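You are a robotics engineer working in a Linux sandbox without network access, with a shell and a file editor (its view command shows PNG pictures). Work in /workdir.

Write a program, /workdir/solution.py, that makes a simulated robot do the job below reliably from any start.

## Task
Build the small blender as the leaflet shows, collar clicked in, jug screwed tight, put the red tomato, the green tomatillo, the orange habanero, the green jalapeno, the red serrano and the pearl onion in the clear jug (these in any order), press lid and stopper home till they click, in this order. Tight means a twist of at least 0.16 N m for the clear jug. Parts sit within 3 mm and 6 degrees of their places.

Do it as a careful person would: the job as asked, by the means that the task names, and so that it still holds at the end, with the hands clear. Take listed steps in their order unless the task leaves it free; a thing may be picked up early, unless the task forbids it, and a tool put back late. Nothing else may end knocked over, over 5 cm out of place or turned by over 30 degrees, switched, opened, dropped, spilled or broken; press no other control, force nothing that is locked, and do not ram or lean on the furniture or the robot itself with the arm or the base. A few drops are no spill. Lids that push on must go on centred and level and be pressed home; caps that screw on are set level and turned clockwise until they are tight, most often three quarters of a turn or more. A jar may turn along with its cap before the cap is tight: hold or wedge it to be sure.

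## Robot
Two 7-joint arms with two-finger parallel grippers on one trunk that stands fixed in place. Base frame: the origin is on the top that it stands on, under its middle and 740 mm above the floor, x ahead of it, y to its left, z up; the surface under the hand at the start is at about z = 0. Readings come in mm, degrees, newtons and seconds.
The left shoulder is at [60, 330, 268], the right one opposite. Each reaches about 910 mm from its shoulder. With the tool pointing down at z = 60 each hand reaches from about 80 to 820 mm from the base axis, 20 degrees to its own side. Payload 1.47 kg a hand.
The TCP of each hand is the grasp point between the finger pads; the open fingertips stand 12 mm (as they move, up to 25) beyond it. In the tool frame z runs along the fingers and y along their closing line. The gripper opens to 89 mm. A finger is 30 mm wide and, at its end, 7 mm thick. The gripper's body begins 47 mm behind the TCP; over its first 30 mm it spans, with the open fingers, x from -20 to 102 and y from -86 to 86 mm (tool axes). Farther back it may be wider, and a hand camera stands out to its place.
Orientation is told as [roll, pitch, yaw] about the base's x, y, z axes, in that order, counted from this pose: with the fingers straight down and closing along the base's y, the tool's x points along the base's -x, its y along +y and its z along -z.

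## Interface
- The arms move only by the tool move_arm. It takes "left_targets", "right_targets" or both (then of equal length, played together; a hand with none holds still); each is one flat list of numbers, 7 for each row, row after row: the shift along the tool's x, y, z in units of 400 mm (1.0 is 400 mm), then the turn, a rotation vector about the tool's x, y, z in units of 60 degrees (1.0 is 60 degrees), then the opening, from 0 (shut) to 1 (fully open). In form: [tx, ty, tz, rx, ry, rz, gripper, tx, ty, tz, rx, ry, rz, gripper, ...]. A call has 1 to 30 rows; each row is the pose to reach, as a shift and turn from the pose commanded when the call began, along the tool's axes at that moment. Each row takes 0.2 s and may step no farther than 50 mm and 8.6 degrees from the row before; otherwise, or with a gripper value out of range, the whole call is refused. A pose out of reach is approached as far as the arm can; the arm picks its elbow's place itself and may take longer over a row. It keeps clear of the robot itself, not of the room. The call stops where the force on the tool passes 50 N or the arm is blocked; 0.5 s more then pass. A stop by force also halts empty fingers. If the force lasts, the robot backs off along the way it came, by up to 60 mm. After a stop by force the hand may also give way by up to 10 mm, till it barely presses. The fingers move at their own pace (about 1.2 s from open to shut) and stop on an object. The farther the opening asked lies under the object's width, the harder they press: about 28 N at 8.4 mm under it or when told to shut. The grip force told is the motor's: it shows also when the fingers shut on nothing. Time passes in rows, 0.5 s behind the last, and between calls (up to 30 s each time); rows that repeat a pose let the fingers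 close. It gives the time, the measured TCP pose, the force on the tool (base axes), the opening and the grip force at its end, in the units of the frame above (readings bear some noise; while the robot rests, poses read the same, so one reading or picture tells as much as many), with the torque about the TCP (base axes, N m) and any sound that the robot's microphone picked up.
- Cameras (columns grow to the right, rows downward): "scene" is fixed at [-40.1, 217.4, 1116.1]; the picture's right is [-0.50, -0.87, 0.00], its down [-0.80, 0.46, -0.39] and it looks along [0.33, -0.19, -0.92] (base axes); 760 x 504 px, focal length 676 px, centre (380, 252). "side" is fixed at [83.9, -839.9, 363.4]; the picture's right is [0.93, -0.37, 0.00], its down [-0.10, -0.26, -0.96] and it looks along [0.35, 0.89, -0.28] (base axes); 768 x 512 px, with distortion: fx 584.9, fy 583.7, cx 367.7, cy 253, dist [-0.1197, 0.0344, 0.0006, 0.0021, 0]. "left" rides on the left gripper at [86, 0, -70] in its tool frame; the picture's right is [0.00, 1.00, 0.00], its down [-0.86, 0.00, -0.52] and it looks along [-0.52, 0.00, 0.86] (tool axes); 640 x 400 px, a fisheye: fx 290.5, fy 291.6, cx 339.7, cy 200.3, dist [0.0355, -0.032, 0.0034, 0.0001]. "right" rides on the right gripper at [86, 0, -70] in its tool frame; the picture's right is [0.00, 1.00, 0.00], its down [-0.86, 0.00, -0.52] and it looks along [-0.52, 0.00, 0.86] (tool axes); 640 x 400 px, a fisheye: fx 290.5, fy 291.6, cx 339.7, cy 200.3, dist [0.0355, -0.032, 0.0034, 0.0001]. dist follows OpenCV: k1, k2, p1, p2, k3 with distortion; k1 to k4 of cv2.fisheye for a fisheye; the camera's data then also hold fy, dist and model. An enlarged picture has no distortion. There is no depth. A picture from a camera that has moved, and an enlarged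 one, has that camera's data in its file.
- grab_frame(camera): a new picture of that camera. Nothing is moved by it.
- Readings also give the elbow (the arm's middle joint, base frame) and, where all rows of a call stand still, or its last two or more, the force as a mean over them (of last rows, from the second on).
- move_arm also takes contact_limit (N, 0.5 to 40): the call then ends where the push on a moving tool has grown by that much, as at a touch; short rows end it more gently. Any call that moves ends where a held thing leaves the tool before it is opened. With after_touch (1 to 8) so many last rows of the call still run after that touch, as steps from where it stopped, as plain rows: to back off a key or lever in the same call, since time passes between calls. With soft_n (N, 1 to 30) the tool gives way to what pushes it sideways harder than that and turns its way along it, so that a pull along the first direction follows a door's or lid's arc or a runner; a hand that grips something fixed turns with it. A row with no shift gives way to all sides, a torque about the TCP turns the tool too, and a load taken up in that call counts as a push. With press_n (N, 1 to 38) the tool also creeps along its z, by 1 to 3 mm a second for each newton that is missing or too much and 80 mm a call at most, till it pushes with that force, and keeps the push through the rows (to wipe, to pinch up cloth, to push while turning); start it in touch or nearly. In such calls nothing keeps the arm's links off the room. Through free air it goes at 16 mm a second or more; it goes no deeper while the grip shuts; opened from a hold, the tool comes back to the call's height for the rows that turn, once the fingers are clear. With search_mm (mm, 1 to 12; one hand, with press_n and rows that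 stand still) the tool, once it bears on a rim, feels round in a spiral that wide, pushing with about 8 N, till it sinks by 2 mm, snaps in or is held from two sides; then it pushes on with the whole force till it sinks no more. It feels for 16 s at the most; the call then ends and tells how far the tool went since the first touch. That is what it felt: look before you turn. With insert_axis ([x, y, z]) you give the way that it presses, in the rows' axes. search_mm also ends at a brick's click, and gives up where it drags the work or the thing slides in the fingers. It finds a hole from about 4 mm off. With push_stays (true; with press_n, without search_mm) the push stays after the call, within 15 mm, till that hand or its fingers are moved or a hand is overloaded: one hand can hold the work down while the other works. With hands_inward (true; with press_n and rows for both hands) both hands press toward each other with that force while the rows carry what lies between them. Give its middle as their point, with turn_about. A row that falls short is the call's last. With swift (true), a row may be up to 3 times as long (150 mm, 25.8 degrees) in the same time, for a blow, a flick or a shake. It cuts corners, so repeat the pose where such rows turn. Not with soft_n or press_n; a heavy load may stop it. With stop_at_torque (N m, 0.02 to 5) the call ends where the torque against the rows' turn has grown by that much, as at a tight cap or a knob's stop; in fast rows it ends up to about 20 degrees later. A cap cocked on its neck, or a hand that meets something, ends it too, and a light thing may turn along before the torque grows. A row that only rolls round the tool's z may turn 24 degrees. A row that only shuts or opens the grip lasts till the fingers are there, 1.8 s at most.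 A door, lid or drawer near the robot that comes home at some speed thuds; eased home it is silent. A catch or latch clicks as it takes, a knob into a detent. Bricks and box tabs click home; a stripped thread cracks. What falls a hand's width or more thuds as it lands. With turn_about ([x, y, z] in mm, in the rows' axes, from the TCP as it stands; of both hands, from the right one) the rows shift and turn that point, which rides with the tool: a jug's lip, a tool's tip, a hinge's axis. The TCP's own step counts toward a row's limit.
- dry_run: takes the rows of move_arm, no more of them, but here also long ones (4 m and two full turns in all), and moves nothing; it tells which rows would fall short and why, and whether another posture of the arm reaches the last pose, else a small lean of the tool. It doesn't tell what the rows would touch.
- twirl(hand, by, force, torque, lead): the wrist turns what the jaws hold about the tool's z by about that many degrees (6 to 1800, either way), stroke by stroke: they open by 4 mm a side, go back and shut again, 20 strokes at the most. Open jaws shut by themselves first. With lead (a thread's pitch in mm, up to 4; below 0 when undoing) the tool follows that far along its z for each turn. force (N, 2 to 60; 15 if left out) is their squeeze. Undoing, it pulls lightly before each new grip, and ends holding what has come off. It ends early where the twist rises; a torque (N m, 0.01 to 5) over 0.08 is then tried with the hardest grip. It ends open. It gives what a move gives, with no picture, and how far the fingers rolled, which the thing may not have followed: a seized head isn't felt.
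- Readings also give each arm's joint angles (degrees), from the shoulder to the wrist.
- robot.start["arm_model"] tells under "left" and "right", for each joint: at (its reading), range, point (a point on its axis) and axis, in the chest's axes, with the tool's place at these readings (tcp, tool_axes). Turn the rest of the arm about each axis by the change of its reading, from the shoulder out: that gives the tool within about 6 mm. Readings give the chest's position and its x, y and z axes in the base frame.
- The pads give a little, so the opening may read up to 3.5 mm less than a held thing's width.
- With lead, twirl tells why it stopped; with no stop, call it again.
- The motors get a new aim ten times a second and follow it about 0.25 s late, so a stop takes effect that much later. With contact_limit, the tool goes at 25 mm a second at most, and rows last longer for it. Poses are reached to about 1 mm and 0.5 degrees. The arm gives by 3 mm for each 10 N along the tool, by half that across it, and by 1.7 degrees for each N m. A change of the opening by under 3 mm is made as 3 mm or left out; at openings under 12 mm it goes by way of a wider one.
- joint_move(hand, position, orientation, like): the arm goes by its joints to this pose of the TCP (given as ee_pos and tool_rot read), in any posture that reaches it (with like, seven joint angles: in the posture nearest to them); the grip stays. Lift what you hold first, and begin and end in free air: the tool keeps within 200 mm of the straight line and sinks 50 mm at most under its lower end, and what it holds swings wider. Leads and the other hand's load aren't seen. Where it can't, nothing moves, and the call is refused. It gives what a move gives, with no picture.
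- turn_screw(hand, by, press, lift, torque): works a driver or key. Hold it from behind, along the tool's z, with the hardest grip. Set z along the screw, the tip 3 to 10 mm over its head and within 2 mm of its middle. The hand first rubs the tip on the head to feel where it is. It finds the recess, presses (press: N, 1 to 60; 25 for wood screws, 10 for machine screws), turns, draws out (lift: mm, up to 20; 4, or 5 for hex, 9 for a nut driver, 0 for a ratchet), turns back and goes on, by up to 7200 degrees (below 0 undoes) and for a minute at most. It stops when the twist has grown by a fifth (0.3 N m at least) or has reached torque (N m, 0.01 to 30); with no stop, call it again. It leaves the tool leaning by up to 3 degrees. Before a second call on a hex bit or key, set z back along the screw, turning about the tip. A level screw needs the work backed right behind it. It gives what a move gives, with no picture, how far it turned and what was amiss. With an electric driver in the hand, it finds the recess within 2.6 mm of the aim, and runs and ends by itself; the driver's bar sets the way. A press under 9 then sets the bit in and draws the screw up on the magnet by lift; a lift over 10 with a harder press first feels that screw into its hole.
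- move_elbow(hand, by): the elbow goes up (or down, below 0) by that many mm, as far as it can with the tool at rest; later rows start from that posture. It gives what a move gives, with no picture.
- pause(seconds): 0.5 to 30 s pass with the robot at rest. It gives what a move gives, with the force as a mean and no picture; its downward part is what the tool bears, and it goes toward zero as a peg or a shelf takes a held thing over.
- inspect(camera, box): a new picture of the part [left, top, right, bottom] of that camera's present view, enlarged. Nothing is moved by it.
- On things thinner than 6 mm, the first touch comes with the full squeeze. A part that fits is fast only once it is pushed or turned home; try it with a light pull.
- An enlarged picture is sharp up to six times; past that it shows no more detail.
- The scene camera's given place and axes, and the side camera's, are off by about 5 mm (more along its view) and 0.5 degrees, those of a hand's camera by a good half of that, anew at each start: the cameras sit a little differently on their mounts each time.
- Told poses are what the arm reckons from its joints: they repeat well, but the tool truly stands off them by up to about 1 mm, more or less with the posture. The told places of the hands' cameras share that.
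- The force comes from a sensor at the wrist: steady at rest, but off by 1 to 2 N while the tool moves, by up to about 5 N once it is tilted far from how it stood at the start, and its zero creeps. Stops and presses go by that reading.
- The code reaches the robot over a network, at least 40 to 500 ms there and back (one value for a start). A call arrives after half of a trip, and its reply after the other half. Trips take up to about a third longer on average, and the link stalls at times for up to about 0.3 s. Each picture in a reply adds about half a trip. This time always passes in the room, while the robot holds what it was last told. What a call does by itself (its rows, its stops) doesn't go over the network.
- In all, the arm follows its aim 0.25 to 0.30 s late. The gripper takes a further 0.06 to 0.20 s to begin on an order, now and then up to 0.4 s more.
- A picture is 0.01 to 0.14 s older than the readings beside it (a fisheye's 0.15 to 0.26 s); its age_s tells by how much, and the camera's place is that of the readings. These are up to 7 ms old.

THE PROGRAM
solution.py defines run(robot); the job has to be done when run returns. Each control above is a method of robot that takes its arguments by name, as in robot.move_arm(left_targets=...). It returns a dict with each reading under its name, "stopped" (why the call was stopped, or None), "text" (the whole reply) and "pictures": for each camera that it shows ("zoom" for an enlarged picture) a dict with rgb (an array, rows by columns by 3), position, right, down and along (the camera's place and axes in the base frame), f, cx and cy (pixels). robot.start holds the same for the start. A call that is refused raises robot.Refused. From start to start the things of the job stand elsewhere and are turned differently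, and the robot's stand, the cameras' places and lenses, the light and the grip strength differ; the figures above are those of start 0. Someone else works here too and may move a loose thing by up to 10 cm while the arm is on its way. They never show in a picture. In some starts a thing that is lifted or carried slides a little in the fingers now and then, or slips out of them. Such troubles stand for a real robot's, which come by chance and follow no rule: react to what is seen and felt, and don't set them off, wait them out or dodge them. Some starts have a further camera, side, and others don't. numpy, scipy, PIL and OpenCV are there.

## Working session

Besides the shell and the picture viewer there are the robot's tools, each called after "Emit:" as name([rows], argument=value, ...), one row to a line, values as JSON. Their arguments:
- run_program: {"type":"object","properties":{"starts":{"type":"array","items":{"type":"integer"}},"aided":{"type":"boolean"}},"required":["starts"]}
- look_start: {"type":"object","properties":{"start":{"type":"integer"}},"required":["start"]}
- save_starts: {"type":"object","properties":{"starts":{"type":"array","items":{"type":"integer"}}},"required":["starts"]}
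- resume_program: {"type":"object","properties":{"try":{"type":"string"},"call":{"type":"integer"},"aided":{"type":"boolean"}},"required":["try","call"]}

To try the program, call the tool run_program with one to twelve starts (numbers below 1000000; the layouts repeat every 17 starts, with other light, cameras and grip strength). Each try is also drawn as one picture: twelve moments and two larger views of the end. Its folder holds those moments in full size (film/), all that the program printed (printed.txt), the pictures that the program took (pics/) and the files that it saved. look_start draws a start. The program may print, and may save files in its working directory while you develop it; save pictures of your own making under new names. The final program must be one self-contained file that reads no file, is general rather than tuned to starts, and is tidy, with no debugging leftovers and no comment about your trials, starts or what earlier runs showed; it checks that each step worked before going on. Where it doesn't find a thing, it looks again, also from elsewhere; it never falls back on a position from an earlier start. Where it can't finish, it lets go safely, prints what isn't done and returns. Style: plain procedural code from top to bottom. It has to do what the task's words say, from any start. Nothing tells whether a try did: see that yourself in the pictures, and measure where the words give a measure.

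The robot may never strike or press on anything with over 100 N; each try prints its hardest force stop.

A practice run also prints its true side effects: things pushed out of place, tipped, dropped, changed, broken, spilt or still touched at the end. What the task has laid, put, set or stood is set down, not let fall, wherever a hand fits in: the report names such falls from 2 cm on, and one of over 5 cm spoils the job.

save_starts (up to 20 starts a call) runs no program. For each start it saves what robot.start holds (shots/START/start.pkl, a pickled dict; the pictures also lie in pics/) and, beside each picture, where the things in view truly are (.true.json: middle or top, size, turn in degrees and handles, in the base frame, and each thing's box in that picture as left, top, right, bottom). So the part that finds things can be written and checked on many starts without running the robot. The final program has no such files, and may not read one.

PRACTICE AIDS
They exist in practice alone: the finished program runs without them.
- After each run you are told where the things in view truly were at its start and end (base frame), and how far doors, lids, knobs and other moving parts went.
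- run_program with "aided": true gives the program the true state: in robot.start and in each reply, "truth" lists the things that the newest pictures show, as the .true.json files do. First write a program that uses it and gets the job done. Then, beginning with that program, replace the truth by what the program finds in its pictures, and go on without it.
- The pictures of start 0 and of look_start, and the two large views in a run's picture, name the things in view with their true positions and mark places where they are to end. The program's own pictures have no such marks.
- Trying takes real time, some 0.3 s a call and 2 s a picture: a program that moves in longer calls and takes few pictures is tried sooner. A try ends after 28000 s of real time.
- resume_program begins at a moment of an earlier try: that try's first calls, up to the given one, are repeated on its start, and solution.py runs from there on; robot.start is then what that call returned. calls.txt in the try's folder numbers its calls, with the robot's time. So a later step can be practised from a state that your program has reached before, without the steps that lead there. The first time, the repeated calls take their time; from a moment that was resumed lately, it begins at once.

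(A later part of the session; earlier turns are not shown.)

Emit:
run_program(starts=[0,1,2,3,5,6,7,8,10,11,12,14], aided=true)

```text
start 0: the program ran to its end; ended at 285 s after 181 calls; force stops 0; side effects: none; picture: runs/039_start0/film.png
truly, at the start (base frame, mm): teal motor unit middle [314.0, 85.0, 52.0], turned -72.0 degrees; steel rotor middle [447.0, 267.0, 27.0], turned 71.0 degrees; red gasket middle [288.0, 330.0, 18.0], turned -90.0 degrees; black jug collar middle [202.0, 312.0, 14.0], turned 176.0 degrees; clear jug middle [427.0, 469.0, 44.0], turned 42.0 degrees; red tomato middle [246.0, -355.0, 26.0], turned -123.0 degrees; mini jug top [382.0, 487.0, 50.0], turned 42.0 degrees; green tomatillo middle [314.0, -333.0, 23.0], turned -123.0 degrees; orange habanero middle [224.0, -289.0, 23.0], turned -123.0 degrees; green jalapeno middle [199.0, -213.0, 16.0], turned -64.0 degrees; red serrano middle [267.0, -190.0, 14.0], turned -83.0 degrees; pearl onion middle [292.0, -267.0, 24.0], turned -162.0 degrees; teal jug lid middle [409.0, -266.0, 22.0], turned 17.0 degrees; black lid stopper middle [350.0, -148.0, 20.0], turned 18.0 degrees; yellow prep board middle [370.0, 345.0, 10.0], turned -90.0 degrees; blender leaflet middle [620.0, 102.0, 133.0], turned -88.0 degrees
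truly, at the end (base frame, mm): teal motor unit middle [314.0, 85.0, 52.0], turned -72.0 degrees; steel rotor middle [447.0, 267.0, 27.0], turned 71.0 degrees; red gasket middle [288.0, 330.0, 18.0], turned -90.0 degrees; black jug collar middle [202.0, 312.0, 14.0], turned 176.0 degrees; clear jug middle [427.0, 469.0, 44.0], turned 42.0 degrees; red tomato middle [246.0, -355.0, 26.0], turned -123.0 degrees; mini jug top [382.0, 487.0, 50.0], turned 42.0 degrees; green tomatillo middle [314.0, -333.0, 23.0], turned -123.0 degrees; orange habanero middle [224.0, -289.0, 23.0], turned -123.0 degrees; green jalapeno middle [199.0, -213.0, 16.0], turned -64.0 degrees; red serrano middle [267.0, -190.0, 14.0], turned -83.0 degrees; pearl onion middle [292.0, -267.0, 24.0], turned -162.0 degrees; teal jug lid middle [409.0, -266.0, 22.0], turned 17.0 degrees; black lid stopper middle [350.0, -148.0, 20.0], turned 18.0 degrees; striped tortilla cloth middle [330.0, 608.0, 18.0], its own corners [[436.0, 572.0, 4.0], [385.0, 652.0, 7.0], [282.0, 581.0, 8.0], [368.0, 604.0, 22.0]], 19% lying open; yellow prep board middle [370.0, 345.0, 10.0], turned -90.0 degrees
truly, parts that move: window handle turns from 0 (shut) to 90 (open) degrees: 0 at the start, 0 to 0 on the way, 0 at the end
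Stopped because the collar couldn't be picked up. Not done: clicking the collar in, setting the rotor in, laying the gasket in, screwing the jug on, putting the tomato in, putting the tomatillo in, putting the onion in, putting the habanero in, putting the jalapeno in, putting the serrano in, pressing the lid home, pressing the stopper home.

start 1: the program ran to its end; ended at 1421 s after 930 calls; force stops 0; side effects: none; picture: runs/039_start1/film.png
truly, at the start (base frame, mm): teal motor unit middle [402.0, -176.0, 52.0], turned 10.0 degrees; steel rotor middle [468.0, 58.0, 27.0], turned 179.0 degrees; red gasket middle [295.0, 72.0, 18.0], turned -89.0 degrees; black jug collar middle [203.0, 32.0, 10.0], turned -56.0 degrees; clear jug middle [456.0, 194.0, 44.0], turned -78.0 degrees; red tomato middle [264.0, -424.0, 26.0], turned 103.0 degrees; mini jug top [494.0, 225.0, 50.0], turned -78.0 degrees; green tomatillo middle [232.0, -488.0, 23.0], turned 103.0 degrees; orange habanero middle [326.0, -455.0, 23.0], turned 103.0 degrees; green jalapeno middle [399.0, -491.0, 16.0], turned 161.0 degrees; red serrano middle [368.0, -555.0, 14.0], turned 142.0 degrees; pearl onion middle [295.0, -519.0, 24.0], turned 63.0 degrees; teal jug lid middle [214.0, -603.0, 22.0], turned -117.0 degrees; black lid stopper middle [339.0, -644.0, 20.0], turned -117.0 degrees; blender leaflet middle [630.0, -158.0, 133.0], turned -90.0 degrees; yellow prep board middle [376.0, 88.0, 10.0], turned -89.0 degrees
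truly, at the end (base frame, mm): teal motor unit middle [402.0, -177.0, 52.0], turned 10.0 degrees; steel rotor middle [401.0, -172.0, 105.0], turned 164.0 degrees; red gasket middle [401.0, -174.0, 102.0], turned -125.0 degrees; black jug collar middle [402.0, -173.0, 102.0], turned -168.0 degrees; clear jug middle [418.0, -158.0, 179.0], turned 41.0 degrees; red tomato middle [405.0, -185.0, 139.0], turned 131.0 degrees; mini jug top [402.0, -173.0, 136.0], turned 41.0 degrees; green tomatillo middle [399.0, -151.0, 145.0], turned 179.0 degrees; orange habanero middle [376.0, -184.0, 159.0], turned 79.0 degrees; green jalapeno middle [399.0, -191.0, 163.0], turned -114.0 degrees; red serrano middle [400.0, -142.0, 171.0], turned 180.0 degrees; pearl onion middle [428.0, -165.0, 159.0], turned 157.0 degrees; teal jug lid middle [402.0, -173.0, 260.0], turned 14.0 degrees; black lid stopper middle [340.0, -645.0, 20.0], turned -117.0 degrees; grey prep board middle [303.0, -564.0, 4.0], turned -117.0 degrees; striped tortilla cloth middle [330.0, 358.0, 18.0], its own corners [[436.0, 322.0, 4.0], [384.0, 402.0, 7.0], [282.0, 331.0, 8.0], [367.0, 354.0, 22.0]], 19% lying open
Stopped because the stopper wasn't found. Not done: pressing the stopper home.

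start 2: the program ran to its end; ended at 1647 s after 1057 calls; force stops 0; side effects: none; picture: runs/039_start2/film.png
truly, at the start (base frame, mm): teal motor unit middle [319.0, -125.0, 52.0], turned -70.0 degrees; steel rotor middle [382.0, 153.0, 27.0], turned -86.0 degrees; red gasket middle [224.0, 132.0, 18.0], turned -90.0 degrees; black jug collar middle [417.0, 61.0, 18.0], turned 84.0 degrees; clear jug middle [230.0, 275.0, 43.0], turned 90.0 degrees; red tomato middle [204.0, -608.0, 26.0], turned -146.0 degrees; mini jug top [187.0, 254.0, 50.0], turned 90.0 degrees; green tomatillo middle [275.0, -615.0, 23.0], turned -146.0 degrees; orange habanero middle [210.0, -538.0, 23.0], turned -146.0 degrees; green jalapeno middle [217.0, -458.0, 16.0], turned -88.0 degrees; red serrano middle [289.0, -464.0, 14.0], turned -107.0 degrees; pearl onion middle [281.0, -545.0, 24.0], turned 174.0 degrees; teal jug lid middle [389.0, -590.0, 22.0], turned -6.0 degrees; black lid stopper middle [382.0, -459.0, 20.0], turned -6.0 degrees; blender leaflet middle [566.0, -129.0, 133.0], turned -91.0 degrees; yellow prep board middle [306.0, 147.0, 10.0], turned -90.0 degrees
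truly, at the end (base frame, mm): teal motor unit middle [313.0, -124.0, 52.0], turned -87.0 degrees; steel rotor middle [318.0, -125.0, 105.0], turned -128.0 degrees; red gasket middle [317.0, -123.0, 102.0], turned -88.0 degrees; black jug collar middle [317.0, -124.0, 102.0], turned 95.0 degrees; clear jug middle [305.0, -105.0, 179.0], turned 122.0 degrees; red tomato middle [305.0, -120.0, 139.0], turned -42.0 degrees; mini jug top [317.0, -124.0, 136.0], turned 122.0 degrees; green tomatillo middle [339.0, -123.0, 146.0], turned -84.0 degrees; orange habanero middle [315.0, -98.0, 163.0], turned 47.0 degrees; green jalapeno middle [303.0, -133.0, 164.0], turned 27.0 degrees; red serrano middle [333.0, -107.0, 164.0], turned 47.0 degrees; pearl onion middle [318.0, -150.0, 151.0], turned -85.0 degrees; teal jug lid middle [317.0, -124.0, 260.0], turned 70.0 degrees; black lid stopper middle [317.0, -124.0, 276.0], turned 45.0 degrees; grey prep board middle [321.0, -524.0, 4.0], turned -6.0 degrees; striped tortilla cloth middle [280.0, 408.0, 18.0], its own corners [[386.0, 372.0, 4.0], [334.0, 452.0, 7.0], [232.0, 381.0, 8.0], [317.0, 404.0, 22.0]], 19% lying open
truly, parts that move: window handle turns from 0 (shut) to 90 (open) degrees: 0 at the start, 0 to 0 on the way, 0 at the end
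The blender is built, filled and closed.

start 3: the program ran to its end; ended at 1004 s after 582 calls; force stops 0; side effects: none; picture: runs/039_start3/film.png
truly, at the start (base frame, mm): teal motor unit middle [318.0, -246.0, 52.0], turned 13.0 degrees; steel rotor middle [378.0, -38.0, 28.0], turned -88.0 degrees; red gasket middle [294.0, 31.0, 18.0], turned -88.0 degrees; black jug collar middle [476.0, -44.0, 18.0], turned -79.0 degrees; clear jug middle [330.0, 157.0, 44.0], turned 159.0 degrees; red tomato middle [248.0, -745.0, 26.0], turned -95.0 degrees; mini jug top [335.0, 108.0, 50.0], turned 159.0 degrees; green tomatillo middle [299.0, -694.0, 23.0], turned -95.0 degrees; orange habanero middle [199.0, -696.0, 23.0], turned -95.0 degrees; green jalapeno middle [140.0, -641.0, 16.0], turned -36.0 degrees; red serrano middle [189.0, -589.0, 14.0], turned -55.0 degrees; pearl onion middle [248.0, -646.0, 24.0], turned -134.0 degrees; teal jug lid middle [350.0, -590.0, 22.0], turned 45.0 degrees; black lid stopper middle [244.0, -513.0, 20.0], turned 46.0 degrees; yellow prep board middle [376.0, 48.0, 10.0], turned -88.0 degrees; grey prep board middle [255.0, -601.0, 4.0], turned 46.0 degrees
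truly, at the end (base frame, mm): teal motor unit middle [318.0, -246.0, 52.0], turned 13.0 degrees; steel rotor middle [318.0, -242.0, 105.0], turned -121.0 degrees; red gasket middle [316.0, -243.0, 103.0], turned -128.0 degrees; black jug collar middle [317.0, -243.0, 102.0], turned -166.0 degrees; clear jug middle [327.0, 160.0, 44.0], turned 162.0 degrees; red tomato middle [248.0, -745.0, 26.0], turned -95.0 degrees; mini jug top [334.0, 112.0, 51.0], turned 162.0 degrees; green tomatillo middle [299.0, -694.0, 23.0], turned -95.0 degrees; orange habanero middle [199.0, -696.0, 23.0], turned -95.0 degrees; green jalapeno middle [140.0, -641.0, 16.0], turned -36.0 degrees; red serrano middle [189.0, -589.0, 14.0], turned -55.0 degrees; pearl onion middle [248.0, -646.0, 24.0], turned -134.0 degrees; teal jug lid middle [350.0, -590.0, 22.0], turned 45.0 degrees; black lid stopper middle [244.0, -513.0, 20.0], turned 46.0 degrees; grey prep board middle [255.0, -601.0, 4.0], turned 46.0 degrees; striped tortilla cloth middle [330.0, 308.0, 18.0], its own corners [[436.0, 272.0, 4.0], [385.0, 352.0, 7.0], [282.0, 281.0, 8.0], [368.0, 304.0, 22.0]], 19% lying open
truly, parts that move: window handle turns from 0 (shut) to 90 (open) degrees: 0 at the start, 0 to 0 on the way, 0 at the end
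Stopped because the jug didn't get into its place. Not done: screwing the jug on, putting the tomato in, putting the tomatillo in, putting the onion in, putting the habanero in, putting the jalapeno in, putting the serrano in, pressing the lid home, pressing the stopper home.

start 5: the program ran to its end; ended at 967 s after 654 calls; force stops 0; side effects: none; picture: runs/039_start5/film.png
truly, at the start (base frame, mm): teal motor unit middle [304.0, -250.0, 52.0], turned -42.0 degrees; steel rotor middle [273.0, 5.0, 27.0], turned -134.0 degrees; red gasket middle [238.0, 80.0, 18.0], turned -90.0 degrees; black jug collar middle [405.0, 126.0, 18.0], turned -93.0 degrees; clear jug middle [330.0, 233.0, 45.0], turned -174.0 degrees; red tomato middle [370.0, -463.0, 26.0], turned 123.0 degrees; mini jug top [353.0, 191.0, 56.0], turned -174.0 degrees; green tomatillo middle [362.0, -535.0, 23.0], turned 123.0 degrees; orange habanero middle [439.0, -471.0, 23.0], turned 123.0 degrees; green jalapeno middle [519.0, -479.0, 16.0], turned -178.0 degrees; red serrano middle [512.0, -550.0, 14.0], turned 162.0 degrees; pearl onion middle [431.0, -541.0, 24.0], turned 83.0 degrees; teal jug lid middle [385.0, -649.0, 22.0], turned -97.0 degrees; black lid stopper middle [516.0, -644.0, 20.0], turned -97.0 degrees; window handle middle [729.0, -593.0, 534.0], turned to 0.0 degrees (shut 0.0, open 90.0); grey prep board middle [453.0, -581.0, 4.0], turned -97.0 degrees
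truly, at the end (base frame, mm): teal motor unit middle [206.0, -263.0, 52.0], turned -42.0 degrees; steel rotor middle [273.0, 7.0, 27.0], turned -136.0 degrees; red gasket middle [238.0, 80.0, 18.0], turned -90.0 degrees; black jug collar middle [209.0, -260.0, 102.0], turned -41.0 degrees; clear jug middle [330.0, 233.0, 45.0], turned -174.0 degrees; red tomato middle [370.0, -463.0, 26.0], turned 123.0 degrees; mini jug top [353.0, 191.0, 56.0], turned -174.0 degrees; green tomatillo middle [362.0, -535.0, 23.0], turned 123.0 degrees; orange habanero middle [439.0, -471.0, 23.0], turned 123.0 degrees; green jalapeno middle [519.0, -479.0, 16.0], turned -178.0 degrees; red serrano middle [512.0, -550.0, 14.0], turned 162.0 degrees; pearl onion middle [431.0, -541.0, 24.0], turned 83.0 degrees; teal jug lid middle [385.0, -649.0, 22.0], turned -97.0 degrees; black lid stopper middle [516.0, -644.0, 20.0], turned -97.0 degrees; striped tortilla cloth middle [280.0, 358.0, 18.0], its own corners [[386.0, 322.0, 4.0], [334.0, 402.0, 7.0], [232.0, 331.0, 8.0], [317.0, 354.0, 22.0]], 19% lying open; grey prep board middle [453.0, -581.0, 4.0], turned -97.0 degrees
truly, parts that move: window handle turns from 0 (shut) to 90 (open) degrees: 0 at the start, 0 to 0 on the way, 0 at the end
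Stopped because the rotor didn't get into its place. Not done: setting the rotor in, laying the gasket in, screwing the jug on, putting the tomato in, putting the tomatillo in, putting the onion in, putting the habanero in, putting the jalapeno in, putting the serrano in, pressing the lid home, pressing the stopper home.

start 6: the program ran to its end; ended at 1597 s after 1033 calls; force stops 0; side effects: none; picture: runs/039_start6/film.png
truly, at the start (base frame, mm): teal motor unit middle [389.0, -196.0, 52.0], turned -80.0 degrees; steel rotor middle [326.0, 60.0, 27.0], turned -49.0 degrees; red gasket middle [288.0, 145.0, 18.0], turned -93.0 degrees; black jug collar middle [460.0, 57.0, 18.0], turned -27.0 degrees; clear jug middle [389.0, 247.0, 44.0], turned 145.0 degrees; red tomato middle [517.0, -432.0, 26.0], turned 36.0 degrees; mini jug top [382.0, 199.0, 50.0], turned 145.0 degrees; green tomatillo middle [445.0, -428.0, 23.0], turned 36.0 degrees; orange habanero middle [513.0, -502.0, 23.0], turned 36.0 degrees; green jalapeno middle [509.0, -582.0, 16.0], turned 94.0 degrees; red serrano middle [437.0, -579.0, 14.0], turned 75.0 degrees; pearl onion middle [442.0, -498.0, 24.0], turned -4.0 degrees; teal jug lid middle [333.0, -457.0, 22.0], turned 176.0 degrees; black lid stopper middle [344.0, -588.0, 20.0], turned 176.0 degrees; grey prep board middle [404.0, -521.0, 4.0], turned 176.0 degrees; blender leaflet middle [629.0, -124.0, 133.0], turned -89.0 degrees
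truly, at the end (base frame, mm): teal motor unit middle [388.0, -198.0, 52.0], turned -82.0 degrees; steel rotor middle [393.0, -198.0, 105.0], turned -130.0 degrees; black jug collar middle [392.0, -197.0, 102.0], turned -81.0 degrees; clear jug middle [375.0, -183.0, 179.0], turned 140.0 degrees; red tomato middle [402.0, -204.0, 139.0], turned 93.0 degrees; mini jug top [392.0, -197.0, 136.0], turned 140.0 degrees; green tomatillo middle [375.0, -184.0, 146.0], turned 53.0 degrees; orange habanero middle [373.0, -215.0, 154.0], turned 149.0 degrees; green jalapeno middle [409.0, -222.0, 163.0], turned -139.0 degrees; red serrano middle [387.0, -198.0, 166.0], turned 178.0 degrees; pearl onion middle [404.0, -174.0, 162.0], turned 4.0 degrees; teal jug lid middle [392.0, -197.0, 260.0], turned -129.0 degrees; black lid stopper middle [392.0, -197.0, 276.0], turned -113.0 degrees; striped tortilla cloth middle [330.0, 408.0, 18.0], its own corners [[436.0, 372.0, 4.0], [385.0, 452.0, 7.0], [282.0, 381.0, 8.0], [368.0, 404.0, 22.0]], 19% lying open; grey prep board middle [404.0, -522.0, 4.0], turned 176.0 degrees
truly, parts that move: window handle turns from 0 (shut) to 90 (open) degrees: 0 at the start, 0 to 0 on the way, 0 at the end; window sash turns from 0 (shut) to 80 (open) degrees: 0 at the start, 0 to 0 on the way, 0 at the end
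The blender is built, filled and closed.

start 7: the program ran to its end; ended at 995 s after 699 calls; force stops 0; side effects: none; picture: runs/039_start7/film.png
truly, at the start (base frame, mm): teal motor unit middle [361.0, -157.0, 52.0], turned -131.0 degrees; steel rotor middle [430.0, 58.0, 27.0], turned 115.0 degrees; red gasket middle [288.0, 130.0, 18.0], turned -90.0 degrees; black jug collar middle [211.0, 105.0, 14.0], turned 91.0 degrees; clear jug middle [395.0, 293.0, 43.0], turned 77.0 degrees; red tomato middle [312.0, -646.0, 26.0], turned -127.0 degrees; mini jug top [348.0, 282.0, 50.0], turned 77.0 degrees; green tomatillo middle [383.0, -630.0, 23.0], turned -127.0 degrees; orange habanero middle [297.0, -578.0, 23.0], turned -128.0 degrees; green jalapeno middle [278.0, -500.0, 16.0], turned -69.0 degrees; red serrano middle [348.0, -483.0, 14.0], turned -88.0 degrees; pearl onion middle [366.0, -562.0, 24.0], turned -167.0 degrees; teal jug lid middle [482.0, -571.0, 22.0], turned 13.0 degrees; black lid stopper middle [435.0, -448.0, 20.0], turned 13.0 degrees; red peg middle [60.0, -965.0, 8.0], turned -6.0 degrees; green peg middle [65.0, -1020.0, 8.0], turned 5.0 degrees
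truly, at the end (base frame, mm): teal motor unit middle [361.0, -157.0, 52.0], turned -131.0 degrees; steel rotor middle [363.0, -160.0, 105.0], turned 94.0 degrees; red gasket middle [363.0, -160.0, 102.0], turned -85.0 degrees; black jug collar middle [363.0, -159.0, 102.0], turned 49.0 degrees; clear jug middle [483.0, -136.0, 50.0], turned -30.0 degrees; red tomato middle [312.0, -646.0, 26.0], turned -127.0 degrees; mini jug top [466.0, -92.0, 38.0], turned -30.0 degrees; green tomatillo middle [383.0, -630.0, 23.0], turned -127.0 degrees; orange habanero middle [297.0, -578.0, 23.0], turned -128.0 degrees; green jalapeno middle [278.0, -500.0, 16.0], turned -69.0 degrees; red serrano middle [348.0, -483.0, 14.0], turned -88.0 degrees; pearl onion middle [366.0, -562.0, 24.0], turned -167.0 degrees; teal jug lid middle [482.0, -571.0, 22.0], turned 13.0 degrees; black lid stopper middle [435.0, -448.0, 20.0], turned 13.0 degrees; striped tortilla cloth middle [330.0, 408.0, 18.0], its own corners [[436.0, 372.0, 4.0], [385.0, 452.0, 7.0], [282.0, 381.0, 8.0], [368.0, 404.0, 22.0]], 19% lying open; grey prep board middle [396.0, -528.0, 4.0], turned 13.0 degrees
truly, parts that move: window handle turns from 0 (shut) to 90 (open) degrees: 0 at the start, 0 to 0 on the way, 0 at the end
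Stopped because the blender wasn't found again. Not done: screwing the jug on, putting the tomato in, putting the tomatillo in, putting the onion in, putting the habanero in, putting the jalapeno in, putting the serrano in, pressing the lid home, pressing the stopper home.

start 8: the program ran to its end; ended at 1375 s after 1003 calls; force stops 0; side effects: none; picture: runs/039_start8/film.png
truly, at the start (base frame, mm): teal motor unit middle [328.0, -173.0, 52.0], turned -68.0 degrees; steel rotor middle [203.0, 158.0, 27.0], turned 20.0 degrees; red gasket middle [230.0, 78.0, 18.0], turned -89.0 degrees; black jug collar middle [232.0, 1.0, 18.0], turned -89.0 degrees; clear jug middle [430.0, 152.0, 44.0], turned 176.0 degrees; red tomato middle [269.0, -441.0, 26.0], turned 106.0 degrees; mini jug top [448.0, 107.0, 50.0], turned 176.0 degrees; green tomatillo middle [240.0, -507.0, 23.0], turned 106.0 degrees; orange habanero middle [332.0, -469.0, 23.0], turned 106.0 degrees; green jalapeno middle [406.0, -500.0, 16.0], turned 164.0 degrees; red serrano middle [379.0, -566.0, 14.0], turned 145.0 degrees; pearl onion middle [304.0, -534.0, 24.0], turned 66.0 degrees; teal jug lid middle [228.0, -622.0, 22.0], turned -114.0 degrees; black lid stopper middle [355.0, -657.0, 20.0], turned -114.0 degrees; grey prep board middle [313.0, -578.0, 4.0], turned -114.0 degrees; yellow prep board middle [312.0, 94.0, 10.0], turned -89.0 degrees
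truly, at the end (base frame, mm): teal motor unit middle [327.0, -171.0, 52.0], turned -83.0 degrees; steel rotor middle [330.0, -171.0, 105.0], turned -34.0 degrees; red gasket middle [331.0, -172.0, 102.0], turned 121.0 degrees; black jug collar middle [330.0, -170.0, 102.0], turned -83.0 degrees; clear jug middle [317.0, -153.0, 179.0], turned 128.0 degrees; red tomato middle [340.0, -180.0, 140.0], turned -135.0 degrees; mini jug top [330.0, -170.0, 136.0], turned 128.0 degrees; green tomatillo middle [321.0, -149.0, 145.0], turned -164.0 degrees; orange habanero middle [352.0, -155.0, 158.0], turned 138.0 degrees; green jalapeno middle [337.0, -199.0, 159.0], turned -163.0 degrees; red serrano middle [329.0, -171.0, 164.0], turned -106.0 degrees; pearl onion middle [305.0, -179.0, 152.0], turned 150.0 degrees; teal jug lid middle [330.0, -170.0, 260.0], turned -17.0 degrees; black lid stopper middle [330.0, -170.0, 276.0], turned -47.0 degrees; grey prep board middle [314.0, -579.0, 4.0], turned -114.0 degrees; striped tortilla cloth middle [280.0, 358.0, 18.0], its own corners [[386.0, 322.0, 4.0], [334.0, 402.0, 7.0], [232.0, 331.0, 8.0], [317.0, 354.0, 22.0]], 19% lying open
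truly, parts that move: window handle turns from 0 (shut) to 90 (open) degrees: 0 at the start, 0 to 0 on the way, 0 at the end
The blender is built, filled and closed.

start 10: the program ran to its end; ended at 1021 s after 756 calls; force stops 0; side effects: none; picture: runs/039_start10/film.png
truly, at the start (base frame, mm): teal motor unit middle [400.0, -191.0, 52.0], turned 171.0 degrees; steel rotor middle [419.0, 71.0, 27.0], turned 109.0 degrees; red gasket middle [275.0, 120.0, 18.0], turned -88.0 degrees; black jug collar middle [278.0, 43.0, 18.0], turned -88.0 degrees; clear jug middle [436.0, 217.0, 44.0], turned -82.0 degrees; red tomato middle [304.0, -624.0, 26.0], turned -143.0 degrees; mini jug top [476.0, 245.0, 50.0], turned -82.0 degrees; green tomatillo middle [376.0, -627.0, 23.0], turned -143.0 degrees; orange habanero middle [307.0, -554.0, 23.0], turned -143.0 degrees; green jalapeno middle [310.0, -474.0, 16.0], turned -84.0 degrees; red serrano middle [381.0, -476.0, 14.0], turned -104.0 degrees; pearl onion middle [378.0, -557.0, 24.0], turned 177.0 degrees; teal jug lid middle [488.0, -596.0, 22.0], turned -3.0 degrees; black lid stopper middle [474.0, -465.0, 20.0], turned -3.0 degrees; blender leaflet middle [614.0, -122.0, 133.0], turned -89.0 degrees; yellow prep board middle [356.0, 138.0, 10.0], turned -88.0 degrees
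truly, at the end (base frame, mm): teal motor unit middle [400.0, -190.0, 52.0], turned 167.0 degrees; steel rotor middle [400.0, -194.0, 105.0], turned 80.0 degrees; red gasket middle [400.0, -192.0, 102.0], turned -104.0 degrees; black jug collar middle [400.0, -194.0, 102.0], turned 166.0 degrees; clear jug middle [411.0, -175.0, 179.0], turned 58.0 degrees; red tomato middle [402.0, -182.0, 139.0], turned -80.0 degrees; mini jug top [400.0, -194.0, 136.0], turned 58.0 degrees; green tomatillo middle [390.0, -214.0, 146.0], turned -34.0 degrees; orange habanero middle [421.0, -208.0, 146.0], turned -27.0 degrees; green jalapeno middle [413.0, -209.0, 168.0], turned -3.0 degrees; red serrano middle [409.0, -166.0, 160.0], turned -18.0 degrees; pearl onion middle [373.0, -187.0, 160.0], turned -107.0 degrees; teal jug lid middle [400.0, -194.0, 260.0], turned 47.0 degrees; black lid stopper middle [400.0, -194.0, 276.0], turned 32.0 degrees; striped tortilla cloth middle [330.0, 408.0, 18.0], its own corners [[436.0, 372.0, 4.0], [384.0, 452.0, 7.0], [282.0, 381.0, 8.0], [367.0, 404.0, 22.0]], 19% lying open; grey prep board middle [416.0, -533.0, 4.0], turned -3.0 degrees
truly, parts that move: window handle turns from 0 (shut) to 90 (open) degrees: 0 at the start, 0 to 0 on the way, 0 at the end; window sash turns from 0 (shut) to 80 (open) degrees: 0 at the start, 0 to 0 on the way, 0 at the end
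The blender is built, filled and closed.

start 11: the program ran to its end; ended at 1127 s after 723 calls; force stops 0; side effects: none; picture: runs/039_start11/film.png
truly, at the start (base frame, mm): teal motor unit middle [408.0, -264.0, 52.0], turned -68.0 degrees; steel rotor middle [334.0, 159.0, 27.0], turned -43.0 degrees; red gasket middle [282.0, 48.0, 18.0], turned -97.0 degrees; black jug collar middle [451.0, -57.0, 18.0], turned 40.0 degrees; clear jug middle [524.0, 160.0, 43.0], turned -20.0 degrees; red tomato middle [217.0, -727.0, 26.0], turned -112.0 degrees; mini jug top [520.0, 208.0, 50.0], turned -20.0 degrees; green tomatillo middle [280.0, -692.0, 23.0], turned -112.0 degrees; orange habanero middle [184.0, -665.0, 23.0], turned -112.0 degrees; green jalapeno middle [145.0, -595.0, 16.0], turned -54.0 degrees; red serrano middle [207.0, -560.0, 14.0], turned -73.0 degrees; pearl onion middle [246.0, -631.0, 24.0], turned -152.0 degrees; teal jug lid middle [360.0, -609.0, 22.0], turned 28.0 degrees; black lid stopper middle [282.0, -503.0, 20.0], turned 28.0 degrees; yellow prep board middle [365.0, 52.0, 10.0], turned -97.0 degrees; grey prep board middle [266.0, -591.0, 4.0], turned 28.0 degrees
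truly, at the end (base frame, mm): teal motor unit middle [342.0, -313.0, 52.0], turned -65.0 degrees; steel rotor middle [345.0, -312.0, 105.0], turned -108.0 degrees; red gasket middle [345.0, -310.0, 102.0], turned -126.0 degrees; black jug collar middle [345.0, -311.0, 102.0], turned -65.0 degrees; clear jug middle [358.0, -293.0, 179.0], turned 55.0 degrees; red tomato middle [331.0, -307.0, 141.0], turned -73.0 degrees; mini jug top [345.0, -311.0, 136.0], turned 55.0 degrees; green tomatillo middle [363.0, -319.0, 143.0], turned -131.0 degrees; orange habanero middle [339.0, -335.0, 157.0], turned -1.0 degrees; green jalapeno middle [345.0, -313.0, 169.0], turned 3.0 degrees; red serrano middle [333.0, -289.0, 165.0], turned -82.0 degrees; pearl onion middle [356.0, -288.0, 161.0], turned -178.0 degrees; teal jug lid middle [345.0, -311.0, 260.0], turned 72.0 degrees; black lid stopper middle [345.0, -311.0, 276.0], turned 72.0 degrees; grey prep board middle [266.0, -591.0, 4.0], turned 28.0 degrees; striped tortilla cloth middle [330.0, 308.0, 18.0], its own corners [[436.0, 272.0, 4.0], [385.0, 352.0, 7.0], [282.0, 281.0, 8.0], [368.0, 304.0, 22.0]], 19% lying open
truly, parts that move: window handle turns from 0 (shut) to 90 (open) degrees: 0 at the start, 0 to 0 on the way, 0 at the end
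The blender is built, filled and closed.

start 12: the program ran to its end; ended at 1085 s after 790 calls; force stops 0; side effects: none; picture: runs/039_start12/film.png
truly, at the start (base frame, mm): teal motor unit middle [399.0, 74.0, 52.0], turned -54.0 degrees; steel rotor middle [248.0, 439.0, 27.0], turned 28.0 degrees; red gasket middle [274.0, 331.0, 18.0], turned -87.0 degrees; black jug collar middle [236.0, 241.0, 18.0], turned 31.0 degrees; clear jug middle [510.0, 398.0, 41.0], turned 15.0 degrees; red tomato middle [445.0, -402.0, 26.0], turned -36.0 degrees; mini jug top [479.0, 435.0, 50.0], turned 15.0 degrees; green tomatillo middle [427.0, -332.0, 23.0], turned -36.0 degrees; orange habanero middle [377.0, -419.0, 23.0], turned -36.0 degrees; green jalapeno middle [299.0, -440.0, 16.0], turned 22.0 degrees; red serrano middle [281.0, -371.0, 14.0], turned 3.0 degrees; pearl onion middle [359.0, -351.0, 24.0], turned -76.0 degrees; teal jug lid middle [366.0, -234.0, 22.0], turned 104.0 degrees; black lid stopper middle [244.0, -285.0, 20.0], turned 104.0 degrees; blender leaflet middle [624.0, 63.0, 133.0], turned -89.0 degrees; yellow prep board middle [355.0, 350.0, 10.0], turned -87.0 degrees
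truly, at the end (base frame, mm): teal motor unit middle [400.0, 73.0, 52.0], turned -57.0 degrees; steel rotor middle [404.0, 75.0, 105.0], turned -47.0 degrees; red gasket middle [402.0, 76.0, 102.0], turned -113.0 degrees; black jug collar middle [403.0, 75.0, 102.0], turned 123.0 degrees; clear jug middle [388.0, 92.0, 179.0], turned 130.0 degrees; red tomato middle [408.0, 63.0, 140.0], turned 35.0 degrees; mini jug top [403.0, 75.0, 136.0], turned 130.0 degrees; green tomatillo middle [407.0, 97.0, 151.0], turned -11.0 degrees; orange habanero middle [397.0, 76.0, 170.0], turned 20.0 degrees; green jalapeno middle [433.0, 72.0, 152.0], turned 84.0 degrees; red serrano middle [422.0, 79.0, 161.0], turned 60.0 degrees; pearl onion middle [376.0, 80.0, 150.0], turned 68.0 degrees; teal jug lid middle [403.0, 75.0, 260.0], turned 122.0 degrees; black lid stopper middle [403.0, 75.0, 276.0], turned 141.0 degrees; striped tortilla cloth middle [330.0, 608.0, 18.0], its own corners [[436.0, 572.0, 4.0], [385.0, 652.0, 7.0], [282.0, 581.0, 8.0], [368.0, 604.0, 22.0]], 19% lying open; yellow prep board middle [355.0, 350.0, 10.0], turned -87.0 degrees
truly, parts that move: window sash turns from 0 (shut) to 80 (open) degrees: 0 at the start, 0 to 0 on the way, 0 at the end
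The blender is built, filled and closed.

start 14: the program ran to its end; ended at 343 s after 178 calls; force stops 0; side effects: none; picture: runs/039_start14/film.png
truly, at the start (base frame, mm): teal motor unit middle [413.0, 60.0, 52.0], turned -78.0 degrees; steel rotor middle [366.0, 248.0, 28.0], turned -94.0 degrees; red gasket middle [289.0, 325.0, 18.0], turned -94.0 degrees; black jug collar middle [208.0, 241.0, 14.0], turned -144.0 degrees; clear jug middle [476.0, 392.0, 44.0], turned -66.0 degrees; red tomato middle [355.0, -380.0, 26.0], turned -75.0 degrees; mini jug top [507.0, 429.0, 50.0], turned -66.0 degrees; green tomatillo middle [385.0, -315.0, 23.0], turned -75.0 degrees; orange habanero middle [292.0, -351.0, 23.0], turned -75.0 degrees; green jalapeno middle [218.0, -318.0, 16.0], turned -17.0 degrees; red serrano middle [247.0, -253.0, 14.0], turned -36.0 degrees; pearl onion middle [321.0, -287.0, 24.0], turned -115.0 degrees; teal jug lid middle [399.0, -200.0, 22.0], turned 65.0 degrees; black lid stopper middle [273.0, -163.0, 20.0], turned 65.0 degrees; yellow prep board middle [372.0, 334.0, 10.0], turned -94.0 degrees; grey prep board middle [313.0, -242.0, 4.0], turned 65.0 degrees
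truly, at the end (base frame, mm): teal motor unit middle [413.0, 60.0, 52.0], turned -78.0 degrees; steel rotor middle [366.0, 248.0, 28.0], turned -94.0 degrees; red gasket middle [289.0, 325.0, 18.0], turned -94.0 degrees; black jug collar middle [208.0, 241.0, 14.0], turned -144.0 degrees; clear jug middle [476.0, 392.0, 44.0], turned -66.0 degrees; red tomato middle [355.0, -380.0, 26.0], turned -75.0 degrees; mini jug top [507.0, 429.0, 50.0], turned -66.0 degrees; green tomatillo middle [385.0, -315.0, 23.0], turned -75.0 degrees; orange habanero middle [292.0, -351.0, 23.0], turned -75.0 degrees; green jalapeno middle [218.0, -318.0, 16.0], turned -17.0 degrees; red serrano middle [247.0, -253.0, 14.0], turned -36.0 degrees; pearl onion middle [321.0, -287.0, 24.0], turned -115.0 degrees; teal jug lid middle [399.0, -200.0, 22.0], turned 65.0 degrees; black lid stopper middle [273.0, -163.0, 20.0], turned 65.0 degrees; striped tortilla cloth middle [330.0, 608.0, 18.0], its own corners [[436.0, 572.0, 4.0], [384.0, 652.0, 7.0], [282.0, 581.0, 8.0], [367.0, 604.0, 22.0]], 19% lying open; yellow prep board middle [372.0, 334.0, 10.0], turned -94.0 degrees
truly, parts that move: window sash turns from 0 (shut) to 80 (open) degrees: 0 at the start, 0 to 0 on the way, 0 at the end
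Stopped because the collar couldn't be picked up. Not done: clicking the collar in, setting the rotor in, laying the gasket in, screwing the jug on, putting the tomato in, putting the tomatillo in, putting the onion in, putting the habanero in, putting the jalapeno in, putting the serrano in, pressing the lid home, pressing the stopper home.
```

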